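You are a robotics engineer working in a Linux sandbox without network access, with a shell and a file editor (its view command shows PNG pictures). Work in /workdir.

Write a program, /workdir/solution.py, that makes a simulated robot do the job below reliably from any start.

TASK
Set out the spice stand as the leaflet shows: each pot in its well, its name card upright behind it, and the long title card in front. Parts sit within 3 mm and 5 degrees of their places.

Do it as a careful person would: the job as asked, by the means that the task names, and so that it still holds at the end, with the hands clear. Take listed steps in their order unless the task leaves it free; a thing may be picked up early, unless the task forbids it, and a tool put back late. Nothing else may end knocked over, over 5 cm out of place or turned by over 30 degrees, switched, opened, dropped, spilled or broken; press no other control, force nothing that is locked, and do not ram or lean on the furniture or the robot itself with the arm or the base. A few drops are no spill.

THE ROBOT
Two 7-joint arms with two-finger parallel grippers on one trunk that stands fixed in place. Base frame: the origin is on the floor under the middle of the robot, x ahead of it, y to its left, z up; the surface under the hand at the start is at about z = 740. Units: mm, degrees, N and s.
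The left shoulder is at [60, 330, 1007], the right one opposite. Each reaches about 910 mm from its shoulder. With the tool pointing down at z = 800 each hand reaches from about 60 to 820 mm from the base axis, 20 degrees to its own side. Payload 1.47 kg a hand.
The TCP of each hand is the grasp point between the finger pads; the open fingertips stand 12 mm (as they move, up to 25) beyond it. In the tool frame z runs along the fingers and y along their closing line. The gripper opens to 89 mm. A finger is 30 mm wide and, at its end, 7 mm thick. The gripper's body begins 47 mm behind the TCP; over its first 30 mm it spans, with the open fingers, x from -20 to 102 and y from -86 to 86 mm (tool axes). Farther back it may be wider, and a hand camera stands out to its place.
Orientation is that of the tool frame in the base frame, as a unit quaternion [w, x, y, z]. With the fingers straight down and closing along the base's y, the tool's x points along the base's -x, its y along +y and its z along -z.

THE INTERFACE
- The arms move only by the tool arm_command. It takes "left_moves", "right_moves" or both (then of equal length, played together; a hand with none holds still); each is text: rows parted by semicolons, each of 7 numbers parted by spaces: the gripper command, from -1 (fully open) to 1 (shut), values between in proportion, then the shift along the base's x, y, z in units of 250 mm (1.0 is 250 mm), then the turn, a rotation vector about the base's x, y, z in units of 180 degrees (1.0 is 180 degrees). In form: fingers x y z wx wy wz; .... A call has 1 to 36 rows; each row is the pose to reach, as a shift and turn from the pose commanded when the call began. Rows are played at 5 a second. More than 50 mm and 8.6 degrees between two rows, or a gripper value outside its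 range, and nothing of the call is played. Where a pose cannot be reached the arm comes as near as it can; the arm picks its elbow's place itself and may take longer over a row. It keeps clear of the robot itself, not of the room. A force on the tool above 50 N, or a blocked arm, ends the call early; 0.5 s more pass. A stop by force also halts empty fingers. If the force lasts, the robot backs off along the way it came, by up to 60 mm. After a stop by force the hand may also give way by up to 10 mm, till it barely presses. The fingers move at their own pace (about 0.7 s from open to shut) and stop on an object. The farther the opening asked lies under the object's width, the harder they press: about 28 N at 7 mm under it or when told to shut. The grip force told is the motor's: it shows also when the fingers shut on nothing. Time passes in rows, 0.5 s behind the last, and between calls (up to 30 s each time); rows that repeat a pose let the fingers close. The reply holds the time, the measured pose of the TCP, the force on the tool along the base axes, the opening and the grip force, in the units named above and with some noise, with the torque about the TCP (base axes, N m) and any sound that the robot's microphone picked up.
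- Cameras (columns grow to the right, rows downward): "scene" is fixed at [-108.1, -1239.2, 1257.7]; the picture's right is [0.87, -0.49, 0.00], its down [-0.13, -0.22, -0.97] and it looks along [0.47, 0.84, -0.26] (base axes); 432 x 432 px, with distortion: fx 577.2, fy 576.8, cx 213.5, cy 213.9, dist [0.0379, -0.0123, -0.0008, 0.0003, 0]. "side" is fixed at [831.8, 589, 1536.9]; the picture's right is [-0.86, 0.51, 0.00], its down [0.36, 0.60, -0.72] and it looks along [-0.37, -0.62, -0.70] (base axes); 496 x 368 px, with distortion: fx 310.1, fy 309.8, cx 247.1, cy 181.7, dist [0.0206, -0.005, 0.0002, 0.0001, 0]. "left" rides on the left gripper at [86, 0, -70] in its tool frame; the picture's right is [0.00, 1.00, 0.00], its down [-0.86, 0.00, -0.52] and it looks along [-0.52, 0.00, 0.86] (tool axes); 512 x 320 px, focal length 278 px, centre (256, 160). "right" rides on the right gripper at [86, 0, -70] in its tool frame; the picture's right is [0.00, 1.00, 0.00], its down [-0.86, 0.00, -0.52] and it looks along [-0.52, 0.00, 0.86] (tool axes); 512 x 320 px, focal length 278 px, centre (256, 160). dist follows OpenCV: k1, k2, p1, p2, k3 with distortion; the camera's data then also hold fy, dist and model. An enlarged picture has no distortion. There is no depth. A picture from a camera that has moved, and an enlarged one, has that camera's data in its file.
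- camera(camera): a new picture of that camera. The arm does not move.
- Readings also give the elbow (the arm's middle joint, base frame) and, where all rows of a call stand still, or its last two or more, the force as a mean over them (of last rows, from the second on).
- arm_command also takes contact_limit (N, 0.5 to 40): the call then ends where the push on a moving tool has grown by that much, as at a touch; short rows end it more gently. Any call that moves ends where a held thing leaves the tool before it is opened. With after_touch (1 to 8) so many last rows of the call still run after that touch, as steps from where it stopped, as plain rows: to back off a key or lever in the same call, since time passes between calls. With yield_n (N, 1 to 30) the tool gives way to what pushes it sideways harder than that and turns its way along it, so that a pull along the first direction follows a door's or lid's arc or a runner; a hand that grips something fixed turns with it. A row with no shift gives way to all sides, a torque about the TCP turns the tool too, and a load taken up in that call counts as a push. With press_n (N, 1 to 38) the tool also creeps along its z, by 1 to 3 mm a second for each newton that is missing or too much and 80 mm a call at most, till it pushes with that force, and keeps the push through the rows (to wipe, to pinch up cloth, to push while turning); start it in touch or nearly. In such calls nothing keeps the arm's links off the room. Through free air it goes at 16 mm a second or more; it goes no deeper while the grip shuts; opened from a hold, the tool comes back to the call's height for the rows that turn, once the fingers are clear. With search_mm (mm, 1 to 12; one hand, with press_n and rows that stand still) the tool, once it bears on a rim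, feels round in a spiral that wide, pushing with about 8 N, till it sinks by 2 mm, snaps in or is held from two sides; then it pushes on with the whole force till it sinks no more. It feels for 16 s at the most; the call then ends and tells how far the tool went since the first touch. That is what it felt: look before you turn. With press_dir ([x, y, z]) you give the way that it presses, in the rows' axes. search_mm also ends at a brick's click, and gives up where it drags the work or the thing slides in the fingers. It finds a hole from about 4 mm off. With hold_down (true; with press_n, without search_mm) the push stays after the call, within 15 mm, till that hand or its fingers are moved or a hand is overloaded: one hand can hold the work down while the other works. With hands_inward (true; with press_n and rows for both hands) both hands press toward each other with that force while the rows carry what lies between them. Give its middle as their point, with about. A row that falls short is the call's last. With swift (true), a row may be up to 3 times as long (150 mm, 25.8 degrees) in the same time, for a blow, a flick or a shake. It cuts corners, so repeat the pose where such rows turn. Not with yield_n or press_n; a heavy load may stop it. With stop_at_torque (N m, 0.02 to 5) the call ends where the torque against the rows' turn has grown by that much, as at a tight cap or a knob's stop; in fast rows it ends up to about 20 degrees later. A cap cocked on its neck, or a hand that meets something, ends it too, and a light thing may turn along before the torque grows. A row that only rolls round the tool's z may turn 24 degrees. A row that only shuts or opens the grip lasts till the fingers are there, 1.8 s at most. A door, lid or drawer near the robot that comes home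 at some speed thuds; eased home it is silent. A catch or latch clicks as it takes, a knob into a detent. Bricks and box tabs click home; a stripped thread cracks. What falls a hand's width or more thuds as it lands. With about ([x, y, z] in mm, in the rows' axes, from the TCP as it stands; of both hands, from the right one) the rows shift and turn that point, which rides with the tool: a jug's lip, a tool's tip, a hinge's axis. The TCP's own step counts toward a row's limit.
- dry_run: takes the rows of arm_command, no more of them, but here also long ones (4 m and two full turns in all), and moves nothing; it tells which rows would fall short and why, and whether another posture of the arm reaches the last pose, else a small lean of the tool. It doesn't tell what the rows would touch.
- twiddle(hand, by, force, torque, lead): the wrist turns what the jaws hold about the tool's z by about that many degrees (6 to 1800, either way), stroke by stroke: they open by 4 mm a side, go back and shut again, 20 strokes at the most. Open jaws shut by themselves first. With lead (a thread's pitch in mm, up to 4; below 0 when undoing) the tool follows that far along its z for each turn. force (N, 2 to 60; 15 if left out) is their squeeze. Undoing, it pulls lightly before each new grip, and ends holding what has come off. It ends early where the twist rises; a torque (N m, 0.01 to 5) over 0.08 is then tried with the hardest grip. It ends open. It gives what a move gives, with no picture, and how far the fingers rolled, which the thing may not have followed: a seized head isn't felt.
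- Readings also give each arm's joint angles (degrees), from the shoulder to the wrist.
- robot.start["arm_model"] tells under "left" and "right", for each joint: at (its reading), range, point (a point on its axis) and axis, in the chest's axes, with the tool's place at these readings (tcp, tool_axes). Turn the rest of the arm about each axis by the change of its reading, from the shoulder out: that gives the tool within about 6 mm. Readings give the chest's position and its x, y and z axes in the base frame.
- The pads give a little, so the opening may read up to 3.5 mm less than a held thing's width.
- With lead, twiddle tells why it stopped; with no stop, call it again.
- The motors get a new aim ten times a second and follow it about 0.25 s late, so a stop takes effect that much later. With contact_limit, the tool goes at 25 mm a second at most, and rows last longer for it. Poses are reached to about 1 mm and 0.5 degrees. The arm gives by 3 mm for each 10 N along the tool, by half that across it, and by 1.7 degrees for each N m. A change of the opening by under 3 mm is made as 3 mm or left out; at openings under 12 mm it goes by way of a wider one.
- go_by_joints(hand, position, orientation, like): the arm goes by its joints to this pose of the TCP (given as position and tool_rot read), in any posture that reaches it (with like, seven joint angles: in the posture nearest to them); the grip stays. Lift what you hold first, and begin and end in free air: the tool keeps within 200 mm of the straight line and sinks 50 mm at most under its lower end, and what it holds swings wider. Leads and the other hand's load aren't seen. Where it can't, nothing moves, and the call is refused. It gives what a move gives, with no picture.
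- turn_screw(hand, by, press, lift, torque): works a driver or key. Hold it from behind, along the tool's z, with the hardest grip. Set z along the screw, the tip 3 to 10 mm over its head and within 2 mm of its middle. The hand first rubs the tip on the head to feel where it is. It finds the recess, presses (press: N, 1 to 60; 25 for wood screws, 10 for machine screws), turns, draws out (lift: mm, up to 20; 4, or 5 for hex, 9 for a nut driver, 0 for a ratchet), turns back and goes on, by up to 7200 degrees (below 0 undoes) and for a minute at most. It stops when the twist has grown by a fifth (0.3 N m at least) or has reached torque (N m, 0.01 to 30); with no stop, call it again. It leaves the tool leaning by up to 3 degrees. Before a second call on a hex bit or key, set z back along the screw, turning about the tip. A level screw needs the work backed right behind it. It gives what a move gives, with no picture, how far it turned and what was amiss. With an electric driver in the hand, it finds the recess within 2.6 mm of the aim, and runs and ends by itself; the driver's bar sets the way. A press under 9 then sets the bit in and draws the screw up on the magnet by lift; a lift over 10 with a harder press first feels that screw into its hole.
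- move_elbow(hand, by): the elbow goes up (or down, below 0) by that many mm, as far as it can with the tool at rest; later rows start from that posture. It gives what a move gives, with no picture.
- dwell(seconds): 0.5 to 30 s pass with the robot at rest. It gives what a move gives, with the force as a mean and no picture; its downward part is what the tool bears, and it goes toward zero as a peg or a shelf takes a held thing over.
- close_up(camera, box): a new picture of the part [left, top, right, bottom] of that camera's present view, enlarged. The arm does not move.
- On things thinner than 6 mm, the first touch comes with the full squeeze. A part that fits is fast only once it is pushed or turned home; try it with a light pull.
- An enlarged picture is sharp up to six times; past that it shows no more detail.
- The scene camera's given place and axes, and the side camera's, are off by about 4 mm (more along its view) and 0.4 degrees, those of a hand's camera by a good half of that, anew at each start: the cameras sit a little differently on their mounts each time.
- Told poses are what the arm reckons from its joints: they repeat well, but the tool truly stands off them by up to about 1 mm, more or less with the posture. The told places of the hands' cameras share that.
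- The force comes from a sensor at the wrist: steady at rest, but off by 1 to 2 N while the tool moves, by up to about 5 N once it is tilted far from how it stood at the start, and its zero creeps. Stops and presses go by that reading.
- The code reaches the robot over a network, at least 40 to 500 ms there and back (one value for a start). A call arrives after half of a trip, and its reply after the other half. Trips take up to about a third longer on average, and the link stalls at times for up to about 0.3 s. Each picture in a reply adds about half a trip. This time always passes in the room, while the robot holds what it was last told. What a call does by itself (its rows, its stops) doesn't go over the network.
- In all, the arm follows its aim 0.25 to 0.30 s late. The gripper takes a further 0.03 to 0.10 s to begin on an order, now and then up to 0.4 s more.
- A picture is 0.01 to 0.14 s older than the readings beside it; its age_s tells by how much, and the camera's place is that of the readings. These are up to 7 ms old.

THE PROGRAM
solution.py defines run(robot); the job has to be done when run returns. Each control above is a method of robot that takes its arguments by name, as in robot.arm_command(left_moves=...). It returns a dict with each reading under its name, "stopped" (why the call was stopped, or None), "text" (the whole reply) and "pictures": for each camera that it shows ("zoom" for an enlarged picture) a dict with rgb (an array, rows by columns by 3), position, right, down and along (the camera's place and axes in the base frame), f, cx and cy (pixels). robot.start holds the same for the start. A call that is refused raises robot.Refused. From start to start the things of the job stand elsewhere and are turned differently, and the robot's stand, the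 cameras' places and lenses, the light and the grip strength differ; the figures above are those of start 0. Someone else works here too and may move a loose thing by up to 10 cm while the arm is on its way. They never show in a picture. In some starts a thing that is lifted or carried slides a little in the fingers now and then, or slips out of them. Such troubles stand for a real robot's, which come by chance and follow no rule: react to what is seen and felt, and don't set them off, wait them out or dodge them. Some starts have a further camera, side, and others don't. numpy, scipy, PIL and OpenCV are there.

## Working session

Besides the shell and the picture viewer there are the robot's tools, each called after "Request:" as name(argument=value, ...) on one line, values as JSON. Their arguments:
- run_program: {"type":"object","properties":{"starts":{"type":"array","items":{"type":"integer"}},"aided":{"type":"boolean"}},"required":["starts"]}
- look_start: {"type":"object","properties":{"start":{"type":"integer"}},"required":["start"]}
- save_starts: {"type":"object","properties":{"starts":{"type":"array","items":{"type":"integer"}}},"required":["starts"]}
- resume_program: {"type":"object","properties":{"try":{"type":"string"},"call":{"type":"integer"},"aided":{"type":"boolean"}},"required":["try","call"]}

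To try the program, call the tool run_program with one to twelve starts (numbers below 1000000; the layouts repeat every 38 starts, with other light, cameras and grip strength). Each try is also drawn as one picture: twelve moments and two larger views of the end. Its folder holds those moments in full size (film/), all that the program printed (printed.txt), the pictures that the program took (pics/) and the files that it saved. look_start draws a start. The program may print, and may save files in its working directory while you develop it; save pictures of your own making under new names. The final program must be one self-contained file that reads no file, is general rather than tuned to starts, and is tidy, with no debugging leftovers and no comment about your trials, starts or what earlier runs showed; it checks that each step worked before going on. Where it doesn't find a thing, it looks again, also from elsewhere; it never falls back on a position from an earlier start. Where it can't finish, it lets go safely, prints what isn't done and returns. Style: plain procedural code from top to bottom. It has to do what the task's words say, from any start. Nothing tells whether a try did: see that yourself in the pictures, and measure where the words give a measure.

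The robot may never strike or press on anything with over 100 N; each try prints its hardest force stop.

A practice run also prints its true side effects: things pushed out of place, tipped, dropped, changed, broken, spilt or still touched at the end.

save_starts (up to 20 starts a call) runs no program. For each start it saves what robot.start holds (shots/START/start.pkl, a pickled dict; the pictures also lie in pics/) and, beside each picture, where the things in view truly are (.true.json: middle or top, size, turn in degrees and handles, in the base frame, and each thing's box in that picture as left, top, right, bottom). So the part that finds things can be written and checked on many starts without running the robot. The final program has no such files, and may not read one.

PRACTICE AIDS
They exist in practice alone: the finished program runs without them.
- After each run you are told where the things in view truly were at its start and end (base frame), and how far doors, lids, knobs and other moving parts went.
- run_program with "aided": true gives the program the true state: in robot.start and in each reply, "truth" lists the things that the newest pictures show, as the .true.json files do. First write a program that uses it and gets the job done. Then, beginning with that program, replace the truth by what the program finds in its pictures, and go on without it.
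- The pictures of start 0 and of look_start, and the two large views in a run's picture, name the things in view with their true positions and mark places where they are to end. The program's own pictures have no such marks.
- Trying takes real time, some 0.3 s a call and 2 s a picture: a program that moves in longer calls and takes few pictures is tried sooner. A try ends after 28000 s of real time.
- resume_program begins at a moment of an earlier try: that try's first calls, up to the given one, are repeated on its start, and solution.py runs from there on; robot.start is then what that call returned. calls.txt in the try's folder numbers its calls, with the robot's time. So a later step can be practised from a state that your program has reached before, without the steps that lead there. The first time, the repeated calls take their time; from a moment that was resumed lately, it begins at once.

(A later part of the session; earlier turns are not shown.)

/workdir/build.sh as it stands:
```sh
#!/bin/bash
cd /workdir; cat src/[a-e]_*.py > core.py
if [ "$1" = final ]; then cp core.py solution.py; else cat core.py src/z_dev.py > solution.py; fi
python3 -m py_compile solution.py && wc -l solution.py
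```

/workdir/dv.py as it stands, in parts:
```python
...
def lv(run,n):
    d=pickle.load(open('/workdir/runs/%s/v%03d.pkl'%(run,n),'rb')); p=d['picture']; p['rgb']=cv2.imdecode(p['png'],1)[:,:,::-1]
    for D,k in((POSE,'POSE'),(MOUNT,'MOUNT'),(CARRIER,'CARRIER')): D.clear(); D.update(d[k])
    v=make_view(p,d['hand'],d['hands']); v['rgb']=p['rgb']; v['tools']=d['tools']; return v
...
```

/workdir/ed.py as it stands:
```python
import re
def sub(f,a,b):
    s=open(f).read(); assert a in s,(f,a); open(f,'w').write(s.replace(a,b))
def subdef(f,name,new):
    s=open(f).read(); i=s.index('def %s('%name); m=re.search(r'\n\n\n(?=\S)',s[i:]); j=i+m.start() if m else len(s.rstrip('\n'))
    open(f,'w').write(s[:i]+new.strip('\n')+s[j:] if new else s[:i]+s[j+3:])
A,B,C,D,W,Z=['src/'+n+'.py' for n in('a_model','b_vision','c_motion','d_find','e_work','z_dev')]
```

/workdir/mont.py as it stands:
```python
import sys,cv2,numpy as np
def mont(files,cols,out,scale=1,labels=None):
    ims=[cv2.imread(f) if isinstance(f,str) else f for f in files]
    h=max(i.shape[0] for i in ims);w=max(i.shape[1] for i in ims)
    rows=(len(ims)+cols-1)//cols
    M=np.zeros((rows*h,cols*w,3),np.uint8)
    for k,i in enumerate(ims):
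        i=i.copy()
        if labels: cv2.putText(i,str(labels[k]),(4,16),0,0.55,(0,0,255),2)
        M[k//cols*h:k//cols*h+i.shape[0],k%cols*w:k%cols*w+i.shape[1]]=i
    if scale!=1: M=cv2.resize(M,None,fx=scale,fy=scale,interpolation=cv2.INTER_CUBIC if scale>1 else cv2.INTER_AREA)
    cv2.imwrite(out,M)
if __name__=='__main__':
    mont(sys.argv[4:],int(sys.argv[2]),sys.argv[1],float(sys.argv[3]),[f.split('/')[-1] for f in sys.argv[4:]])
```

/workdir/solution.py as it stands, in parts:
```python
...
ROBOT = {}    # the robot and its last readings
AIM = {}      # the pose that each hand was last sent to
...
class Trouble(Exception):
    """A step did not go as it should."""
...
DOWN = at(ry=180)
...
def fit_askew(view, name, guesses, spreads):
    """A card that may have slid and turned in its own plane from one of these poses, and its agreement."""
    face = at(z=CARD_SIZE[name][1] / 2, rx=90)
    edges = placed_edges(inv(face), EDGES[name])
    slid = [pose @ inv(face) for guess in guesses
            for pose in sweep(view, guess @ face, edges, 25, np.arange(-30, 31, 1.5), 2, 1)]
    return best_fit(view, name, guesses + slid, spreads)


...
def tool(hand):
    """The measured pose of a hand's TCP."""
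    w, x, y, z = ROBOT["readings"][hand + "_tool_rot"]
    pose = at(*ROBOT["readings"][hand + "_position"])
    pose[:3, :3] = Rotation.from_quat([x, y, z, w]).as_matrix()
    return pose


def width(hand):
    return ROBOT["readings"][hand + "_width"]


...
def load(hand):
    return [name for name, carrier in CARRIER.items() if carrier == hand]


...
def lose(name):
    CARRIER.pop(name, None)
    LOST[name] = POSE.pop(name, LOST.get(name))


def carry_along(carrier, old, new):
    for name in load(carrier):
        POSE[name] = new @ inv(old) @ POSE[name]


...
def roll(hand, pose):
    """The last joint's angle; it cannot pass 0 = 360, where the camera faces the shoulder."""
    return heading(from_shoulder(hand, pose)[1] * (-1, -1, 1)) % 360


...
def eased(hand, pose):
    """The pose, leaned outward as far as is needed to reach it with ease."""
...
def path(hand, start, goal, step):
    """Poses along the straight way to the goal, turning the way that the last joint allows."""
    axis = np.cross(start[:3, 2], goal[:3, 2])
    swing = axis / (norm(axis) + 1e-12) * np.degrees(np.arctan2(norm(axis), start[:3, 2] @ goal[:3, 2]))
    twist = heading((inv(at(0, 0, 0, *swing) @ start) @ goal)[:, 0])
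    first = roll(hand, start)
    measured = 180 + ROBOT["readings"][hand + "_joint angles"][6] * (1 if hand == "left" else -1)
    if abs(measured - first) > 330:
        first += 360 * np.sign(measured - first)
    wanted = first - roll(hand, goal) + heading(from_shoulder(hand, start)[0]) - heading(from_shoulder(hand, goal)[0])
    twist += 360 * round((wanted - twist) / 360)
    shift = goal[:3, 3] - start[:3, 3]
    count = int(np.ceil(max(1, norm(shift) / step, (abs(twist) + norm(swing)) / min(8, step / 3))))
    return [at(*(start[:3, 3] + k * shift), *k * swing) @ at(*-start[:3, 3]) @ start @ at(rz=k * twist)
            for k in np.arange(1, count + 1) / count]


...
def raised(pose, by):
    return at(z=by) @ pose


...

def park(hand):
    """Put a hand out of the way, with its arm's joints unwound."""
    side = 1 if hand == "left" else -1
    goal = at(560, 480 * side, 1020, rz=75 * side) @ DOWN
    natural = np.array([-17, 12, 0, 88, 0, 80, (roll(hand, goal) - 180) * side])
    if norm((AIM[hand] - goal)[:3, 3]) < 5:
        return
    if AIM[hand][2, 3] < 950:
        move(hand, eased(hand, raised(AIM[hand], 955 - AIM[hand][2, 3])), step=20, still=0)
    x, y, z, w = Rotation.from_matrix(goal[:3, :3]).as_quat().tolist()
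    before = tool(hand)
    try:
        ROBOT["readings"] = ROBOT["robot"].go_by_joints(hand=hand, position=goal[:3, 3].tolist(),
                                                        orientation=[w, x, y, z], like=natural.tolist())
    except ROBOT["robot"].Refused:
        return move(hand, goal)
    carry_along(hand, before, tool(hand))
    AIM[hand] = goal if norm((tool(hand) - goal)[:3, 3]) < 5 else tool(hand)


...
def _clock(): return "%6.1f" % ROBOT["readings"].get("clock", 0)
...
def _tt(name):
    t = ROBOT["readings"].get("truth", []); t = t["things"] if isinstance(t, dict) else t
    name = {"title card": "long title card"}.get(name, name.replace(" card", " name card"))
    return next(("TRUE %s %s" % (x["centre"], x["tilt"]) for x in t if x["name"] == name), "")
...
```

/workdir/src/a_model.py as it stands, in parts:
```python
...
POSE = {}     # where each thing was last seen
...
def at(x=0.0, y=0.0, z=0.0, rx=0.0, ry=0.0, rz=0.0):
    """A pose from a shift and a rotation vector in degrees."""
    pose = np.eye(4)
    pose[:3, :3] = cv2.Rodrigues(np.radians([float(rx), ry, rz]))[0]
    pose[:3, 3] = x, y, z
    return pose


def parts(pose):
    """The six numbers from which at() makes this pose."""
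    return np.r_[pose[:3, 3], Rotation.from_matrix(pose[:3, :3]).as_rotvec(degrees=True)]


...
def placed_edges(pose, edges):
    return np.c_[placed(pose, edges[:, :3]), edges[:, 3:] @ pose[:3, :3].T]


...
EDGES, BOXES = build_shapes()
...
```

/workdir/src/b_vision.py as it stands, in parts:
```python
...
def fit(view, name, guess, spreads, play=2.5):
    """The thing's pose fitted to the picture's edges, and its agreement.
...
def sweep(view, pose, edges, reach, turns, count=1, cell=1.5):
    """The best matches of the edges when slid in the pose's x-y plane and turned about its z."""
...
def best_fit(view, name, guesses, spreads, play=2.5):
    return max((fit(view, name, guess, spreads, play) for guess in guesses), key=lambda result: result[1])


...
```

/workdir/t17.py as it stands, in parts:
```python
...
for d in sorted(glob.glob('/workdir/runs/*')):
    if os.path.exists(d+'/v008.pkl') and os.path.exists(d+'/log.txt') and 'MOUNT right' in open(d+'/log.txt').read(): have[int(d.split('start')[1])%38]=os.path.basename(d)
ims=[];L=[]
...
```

View /workdir/v/a.png

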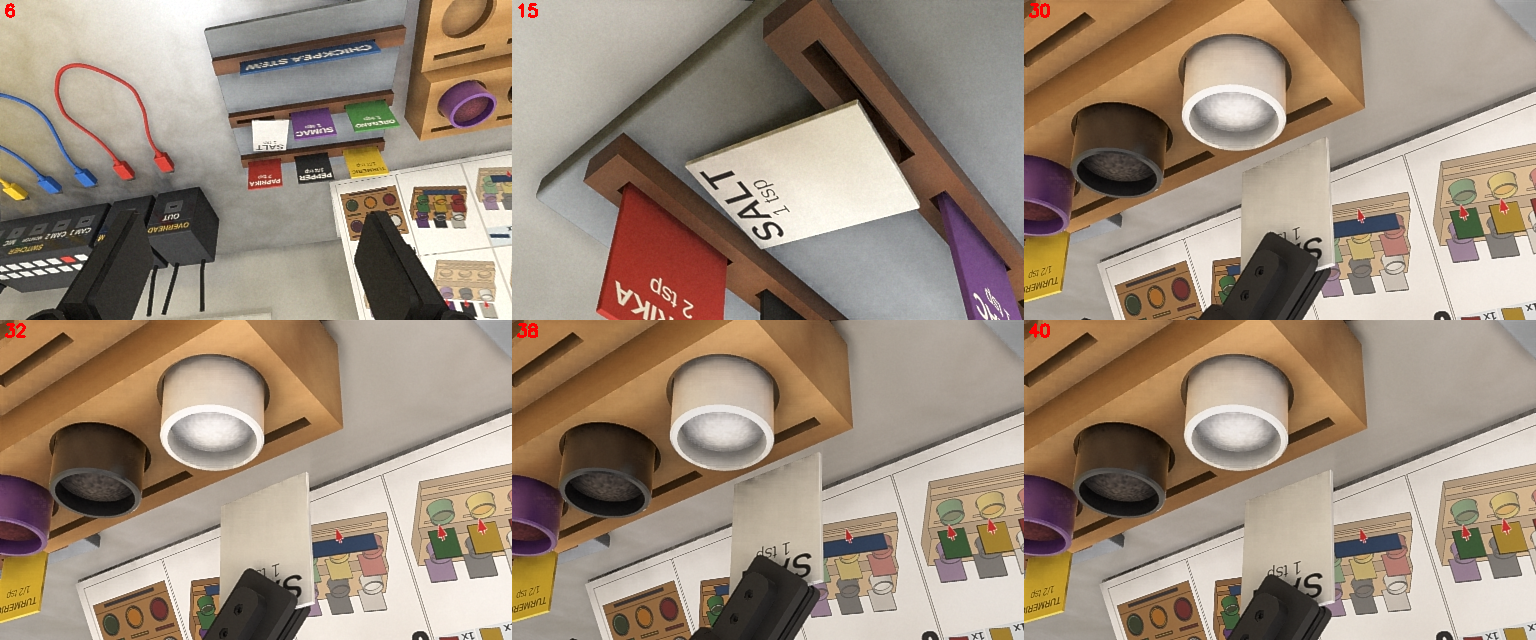

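```bash
cd /workdir && for f in runs/*/log.txt; do grep -H -B3 -A1 "slipped out" $f | grep -E "slipped|REGROUP" | cut -c1-210; done | sed 's/runs\///; s/\/log.txt//' | cut -c1-200 | tail -70; grep -l "slipped" runs/050*/printed.txt | wc -l; grep -H "slipped" runs/050*/printed.txt
```

```text
023_start31:trying again: the paprika pot slipped out of the fingers
023_start31- 337.4 REGROUP clock: 337.4 left_position: [539.8, 6.6, 873.0] left_tool_rot: [0.042, -0.252, 0.967, 0.014] left_wrist_force: [-0.4, 0.4, 0.0] left_ft_torque: [-0.06, -0.05, -0.01] left
023_start31:    raise Trouble("the %s slipped out of the fingers" % name)
023_start31:<run_path>.Trouble: the paprika pot slipped out of the fingers
023_start36:trying again: the pepper pot slipped out of the fingers
023_start36- 124.8 REGROUP clock: 124.8 left_position: [608.0, 122.2, 876.9] left_tool_rot: [0.038, -0.421, 0.906, 0.018] left_wrist_force: [0.4, 0.0, 0.5] left_ft_torque: [0.01, 0.09, 0.0] left_wi
023_start36:    raise Trouble("the %s slipped out of the fingers" % name)
023_start36:<run_path>.Trouble: the pepper pot slipped out of the fingers
030_start1:FAIL oregano pot the salt pot slipped out of the fingers
030_start1- 428.6 REGROUP None lost {'sumac pot': array([485., 158., 749.]), 'paprika pot': array([480., 301., 739.]), 'salt pot': array([759., 253., 878.]), 'oregano pot': array([732., 232., 755.]
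034_start6:FAIL turmeric pot the turmeric pot slipped out of the fingers
034_start6- 332.3 REGROUP stopped in row 1 (left hand): the held thing left the tool; the commanded pose is now the measured one lost {'oregano pot': array([581., 480., 743.]), 'turmeric pot': arra
036_start18:Trouble: the oregano pot slipped out of the fingers.
036_start18- 344.1 REGROUP stopped in row 4 (left hand): the held thing left the tool; the commanded pose is now the measured one lost {'oregano pot': array([722., 221., 830.])}  left joints allow 
036_start18:Trouble: the oregano pot slipped out of the fingers.
036_start18- 439.5 REGROUP stopped in row 5 (left hand): the held thing left the tool; the commanded pose is now the measured one lost {'oregano pot': array([749.,  64., 849.])}  left joints allow 
036_start19:Trouble: the sumac card slipped out of the fingers.
036_start19- 258.3 REGROUP stopped in row 2 (right hand): the held thing left the tool; the commanded pose is now the measured one lost {'sumac card': array([ 636., -146.,  831.])}  right joints al
038_start13:    raise Trouble("the %s slipped out of the fingers" % name)
038_start13:<run_path>.Trouble: the salt card slipped out of the fingers
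045_start23:Trouble: the turmeric pot slipped out of the fingers.
045_start23- 481.9 REGROUP stopped in row 1 (left hand): the held thing left the tool; the commanded pose is now the measured one lost {'turmeric pot': array([599., 259., 807.])}  left joints allow
045_start23:Trouble: the turmeric pot slipped out of the fingers.
045_start23- 596.8 REGROUP stopped in row 8 (left hand): the held thing left the tool; the commanded pose is now the measured one lost {'turmeric pot': array([578., 205., 807.])}  left joints allow
045_start25:Trouble: the paprika card slipped out of the fingers.
045_start25- 430.0 REGROUP stopped in row 5 (right hand): the held thing left the tool; the commanded pose is now the measured one lost {'paprika card': array([ 772., -359.,  845.])}  right joints 
045_start25:Trouble: the paprika card slipped out of the fingers.
045_start25- 481.4 REGROUP stopped in row 7 (right hand): the held thing left the tool; the commanded pose is now the measured one lost {'paprika card': array([ 702., -216.,  859.])}  right joints 
045_start26:Trouble: the turmeric card slipped out of the fingers.
045_start26- 398.3 REGROUP stopped in row 4 (right hand): the held thing left the tool; the commanded pose is now the measured one lost {'turmeric card': array([ 692., -114.,  822.])}  right joints
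045_start28:Trouble: the sumac card slipped out of the fingers.
045_start28- 299.3 REGROUP stopped in row 4 (right hand): the held thing left the tool; the commanded pose is now the measured one lost {'sumac card': array([ 658., -198.,  829.])}  right joints al
045_start37:Trouble: the turmeric card slipped out of the fingers.
045_start37- 420.8 REGROUP stopped in row 5 (right hand): the held thing left the tool; the commanded pose is now the measured one lost {'turmeric card': array([ 750., -213.,  859.])}  right joints
048_start100:Trouble: the oregano pot slipped out of the fingers.
048_start100- 438.1 REGROUP stopped in row 1 (left hand): the held thing left the tool; the commanded pose is now the measured one lost {'oregano pot': array([683., 199., 852.])}  left joints allow
048_start103:Trouble: the sumac card slipped out of the fingers.
048_start103- 262.5 REGROUP stopped in row 4 (right hand): the held thing left the tool; the commanded pose is now the measured one lost {'sumac card': array([ 619., -268.,  846.])}  right joints a
048_start108:Trouble: the oregano pot slipped out of the fingers.
048_start108- 357.0 REGROUP stopped in row 5 (left hand): the held thing left the tool; the commanded pose is now the measured one lost {'oregano pot': array([742., 313., 857.])}  left joints allow
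048_start110:Trouble: the paprika pot slipped out of the fingers.
048_start110- 297.8 REGROUP stopped in row 6 (left hand): the held thing left the tool; the commanded pose is now the measured one lost {'paprika pot': array([558., 136., 799.])}  left joints allow
051_start210:Trouble: the pepper card slipped out of the fingers.
051_start210- 239.9 REGROUP stopped in row 13 (right hand): the held thing left the tool; the commanded pose is now the measured one lost {'pepper card': array([625., -75., 852.])}  right joints al
054_start301:Trouble: the sumac card slipped out of the fingers.
054_start301- 318.4 REGROUP stopped in row 4 (right hand): the held thing left the tool; the commanded pose is now the measured one lost {'sumac card': array([ 640., -203.,  845.])}  right joints a
054_start302:Trouble: the pepper pot slipped out of the fingers.
054_start302- 148.6 REGROUP stopped in row 5 (left hand): the held thing left the tool; the commanded pose is now the measured one lost {'pepper pot': array([610., 121., 851.])}  left joints allow 
054_start305:Trouble: the salt pot slipped out of the fingers.
054_start305- 105.3 REGROUP stopped in row 3 (left hand): the held thing left the tool; the commanded pose is now the measured one lost {'salt pot': array([696., 345., 828.])}  left joints allow a 
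054_start306:Trouble: the salt card slipped out of the fingers.
054_start306- 220.3 REGROUP stopped in row 5 (right hand): the held thing left the tool; the commanded pose is now the measured one lost {'salt card': array([ 610., -203.,  851.])}  right joints al
054_start308:Trouble: the oregano card slipped out of the fingers.
054_start308- 481.2 REGROUP stopped in row 3 (right hand): the held thing left the tool; the commanded pose is now the measured one lost {'oregano card': array([ 668., -226.,  828.])}  right joints
054_start309:Trouble: the paprika pot slipped out of the fingers.
054_start309- 367.7 REGROUP stopped in row 5 (left hand): the held thing left the tool; the commanded pose is now the measured one lost {'paprika pot': array([596., 165., 828.])}  left joints allow
2
runs/050_start204/printed.txt:Trouble: the title card slipped out of the fingers.
runs/050_start210/printed.txt:Trouble: the pepper card slipped out of the fingers.
```

```bash
cd /workdir && cat > e16.py <<'EOF'
from dv import *
run='058_start306'
for n,true in ((30,None),(34,None),(38,None),(32,None),(40,None)):
    v=lv(run,n); name='salt card'
    guesses=[POSE["stand"]]+sweep(v,POSE["stand"],EDGES["stand"],8,[0])
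    pose,q=best_fit(v,"stand",guesses,(3,3,1.5,0.15,0.15,0.4)); v["pose"]=POSE["stand"]@inv(pose)@v["pose"]
    g=POSE[name]; face=at(z=33,rx=90); edges=placed_edges(inv(face),EDGES[name])
    slid=[p@inv(face) for p in sweep(v,g@face,edges,25,np.arange(-30,31,1.5),4,1)]
    print(n,parts(g).round(1))
    for s in [g]+slid+[g@at(z=dz) for dz in (-8,-4,4,8)]:
        p,q=fit(v,name,s,(5,0.05,5,0.02,5,0.02)); print('   ',parts(inv(g)@s).round(1)[[0,2,4]],parts(inv(g)@p).round(1)[[0,2,4]],round(q,2))
EOF
python3 e16.py; python3 dv.py 058_start306 1.5 30 32
```

```text
30 [661.1 186.3 817.9   0.1  -0.2 -90.4]
    [0. 0. 0.] [-1.8 -0.8 -0.5] 0.52
    [-2. -8.  0.] [-1.8 -7.8 -0.5] 0.54
    [-1.1 -1.  -1.5] [-1.5 -1.2 -1.9] 0.53
    [ -2. -18.   0.] [ -1.3 -17.6  -1.1] 0.4
    [-1.1  6.  -1.5] [-1.6  5.5 -2.1] 0.36
    [ 0. -8.  0.] [-1.8 -7.8 -0.5] 0.53
    [ 0. -4.  0.] [-1.5 -1.2 -1.9] 0.53
    [0. 4. 0.] [-1.9  4.4 -0.5] 0.35
    [0. 8. 0.] [-1.9  6.7 -0.5] 0.33
34 [660.5 188.3 818.9  -0.4  -0.2 -90.8]
    [-0.  0. -0.] [-0.8 -0.3  1.6] 0.46
    [ -1.7 -11.    3. ] [-0.6 -8.4  0.5] 0.5
    [-1.7 -2.   3. ] [-0.4 -1.   0.1] 0.48
    [0.1 6.  1.5] [-1.2  6.7  2.3] 0.33
    [ -3.6 -18.9   4.5] [ -0.8 -18.4   0.6] 0.36
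    [-0. -8. -0.] [-0.6 -8.4  0.5] 0.5
    [-0. -4. -0.] [-0.4 -1.   0.1] 0.47
    [-0.  4. -0.] [-0.4  3.1  0. ] 0.37
    [-0.  8. -0.] [-0.3  7.4 -0. ] 0.3
38 [661.3 189.1 818.7  -0.    0.1 -90.8]
    [0. 0. 0.] [-1.  -1.2  0. ] 0.4
    [ -2.7 -11.    3. ] [-1.  -8.8 -0. ] 0.53
    [ 0. -4.  0.] [-1.4 -4.6  1.4] 0.52
    [ -2.7 -21.    3. ] [ -1.3 -19.    0.6] 0.36
    [0. 4. 0.] [-0.9  3.6 -0.2] 0.36
    [ 0. -8.  0.] [-1.  -8.8 -0.1] 0.52
    [ 0. -4.  0.] [-1.4 -4.6  1.4] 0.52
    [0. 4. 0.] [-0.9  3.6 -0.2] 0.36
    [0. 8. 0.] [-0.8  8.  -0.3] 0.32
32 [661.1 188.7 818.6  -0.2  -0.  -90.3]
    [ 0.  0. -0.] [ 0.7  0.4 -0.6] 0.39
    [  1. -10.  -0.] [ 0.5 -8.7 -0.2] 0.5
    [-0.  6. -0.] [ 0.8  7.2 -1.6] 0.61
    [ -1.7 -20.    3. ] [  0.8 -18.4  -0.6] 0.31
    [ 1.7 14.  -3. ] [ 0.8 14.4 -2. ] 0.36
    [ 0. -8. -0.] [ 0.5 -8.7 -0.2] 0.5
    [ 0. -4. -0.] [ 0.7 -3.8 -0.7] 0.4
    [-0.  4. -0.] [ 0.8  7.2 -1.6] 0.6
    [-0.  8. -0.] [ 0.4  6.9 -0. ] 0.6
40 [660.9 188.6 819.6  -0.    0.1 -90.3]
    [ 0.  0. -0.] [-0.1 -0.8  1.4] 0.41
    [  1. -10.  -0.] [ 0.1 -9.6  0.6] 0.46
    [ 1.  4. -0.] [-0.1  4.   1.6] 0.53
    [ 0.1 -3.   1.5] [-0.7 -3.2  2.1] 0.43
    [ -1.7 -21.    3. ] [ -0.5 -20.    1.3] 0.26
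    [ 0. -8. -0.] [ 0.1 -9.6  0.7] 0.46
    [ 0. -4. -0.] [-0.2 -4.   1.4] 0.36
    [ 0.  4. -0.] [-0.1  4.   1.6] 0.53
    [ 0.  8. -0.] [-0.2  8.1  1.9] 0.4
```

View /workdir/v/a.png

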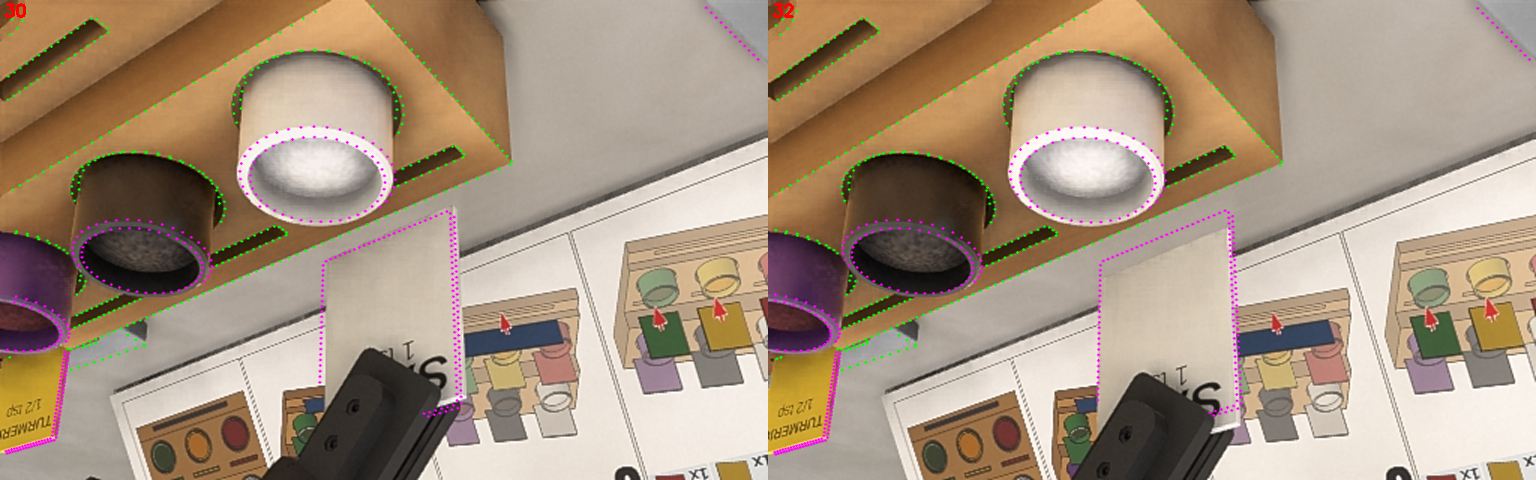

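```bash
cd /workdir && cat > p10.py <<'EOF'
from ed import *
sub(B,'''    return best_fit(view, name, guesses + slid, spreads)
''','''    fits = [fit(view, name, guess, spreads) for guess in guesses + slid]
    return max(fits, key=lambda result: result[1] - norm((result[0] - guesses[0])[:3, 3]) / 150)
''')
subdef(C,'park','''
def park(hand):
    """Put a hand out of the way, with its arm's joints unwound."""
    side = 1 if hand == "left" else -1
    goal = at(560, 480 * side, 1020, rz=75 * side) @ DOWN
    natural = np.array([-17, 12, 0, 88, 0, 80, (roll(hand, goal) - 180) * side])
    if norm((AIM[hand] - goal)[:3, 3]) < 5:
        return
    if AIM[hand][2, 3] < 950:
        move(hand, eased(hand, raised(AIM[hand], 955 - AIM[hand][2, 3])), step=20, still=0)
    if not swing(hand, goal, natural):
        move(hand, goal)
        swing(hand, goal, natural)
''')
sub(C,'''def park(hand):''','''def swing(hand, goal, joints):
    """Go to the goal by the joints, into the posture nearest to these angles; returns whether the arm could."""
    x, y, z, w = Rotation.from_matrix(goal[:3, :3]).as_quat().tolist()
    before = tool(hand)
    try:
        ROBOT["readings"] = ROBOT["robot"].go_by_joints(hand=hand, position=goal[:3, 3].tolist(),
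                                                        orientation=[w, x, y, z], like=joints)
    except ROBOT["robot"].Refused:
        return False
    carry_along(hand, before, tool(hand))
    AIM[hand] = goal if norm((tool(hand) - goal)[:3, 3]) < 5 else tool(hand)
    return True


def park(hand):''')
sub(C,'natural = np.array([-17, 12, 0, 88, 0, 80, (roll(hand, goal) - 180) * side])','natural = [-17, 12, 0, 88, 0, 80, float(roll(hand, goal) - 180) * side]')
sub(C,'''    swing = axis / (norm(axis) + 1e-12)''','''    tilt = axis / (norm(axis) + 1e-12)''')
sub(C,'at(0, 0, 0, *swing)','at(0, 0, 0, *tilt)'); sub(C,'norm(swing)','norm(tilt)'); sub(C,'*k * swing)','*k * tilt)')
EOF
python3 p10.py; cat > hook_drop.py <<'EOF'

# ======== practice drops
import sys as _sys
_DR = {}
_move0 = move
def move(hand, *goals, **k):
    if not _DR:
        rng = _DR["rng"] = np.random.default_rng(int(abs(sum(ROBOT["robot"].start["left_position"]) * 1000)))
        pool = POOL
        _DR["plan"] = {str(n): (int(rng.integers(0, 2)), rng.uniform(0.0, 1.0)) for n in rng.choice(pool, NDROP, replace=False)}
        print("DROPPLAN", _DR["plan"])
    names = load(hand)
    f = _sys._getframe(1)
    if names and names[0] in _DR["plan"] and f.f_code.co_name == "travel" and goals:
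        leg, frac = _DR["plan"][names[0]]
        vertical = norm((goals[0] - AIM[hand])[:2, 3]) < 5 and goals[0][2, 3] > AIM[hand][2, 3]
        if (leg == 0 and vertical) or not vertical:
            if leg == 0: frac = 0.4 + 0.6 * frac if vertical else 0.1 * frac
            P = path(hand, AIM[hand], goals[0], 3)
            del _DR["plan"][names[0]]
            _move0(hand, P[int(frac * (len(P) - 1))], step=20, still=1)
            print(_clock(), "DROP", names[0], POSE[names[0]][:3, 3].round())
            _move0(hand, opening=width(hand) + 5, still=4)
            AIM[hand] = tool(hand); lose(names[0])
            print(_clock(), "LANDED", _tt(names[0]))
            raise Trouble("the %s was let fall" % names[0])
    return _move0(hand, *goals, **k)
EOF
./build.sh && (echo; echo 'POOL = CARDS + ["title card"] * 0; NDROP = 2'; cat hook_drop.py) >> solution.py && python3 -m py_compile solution.py
```

```text
1769 solution.py
```

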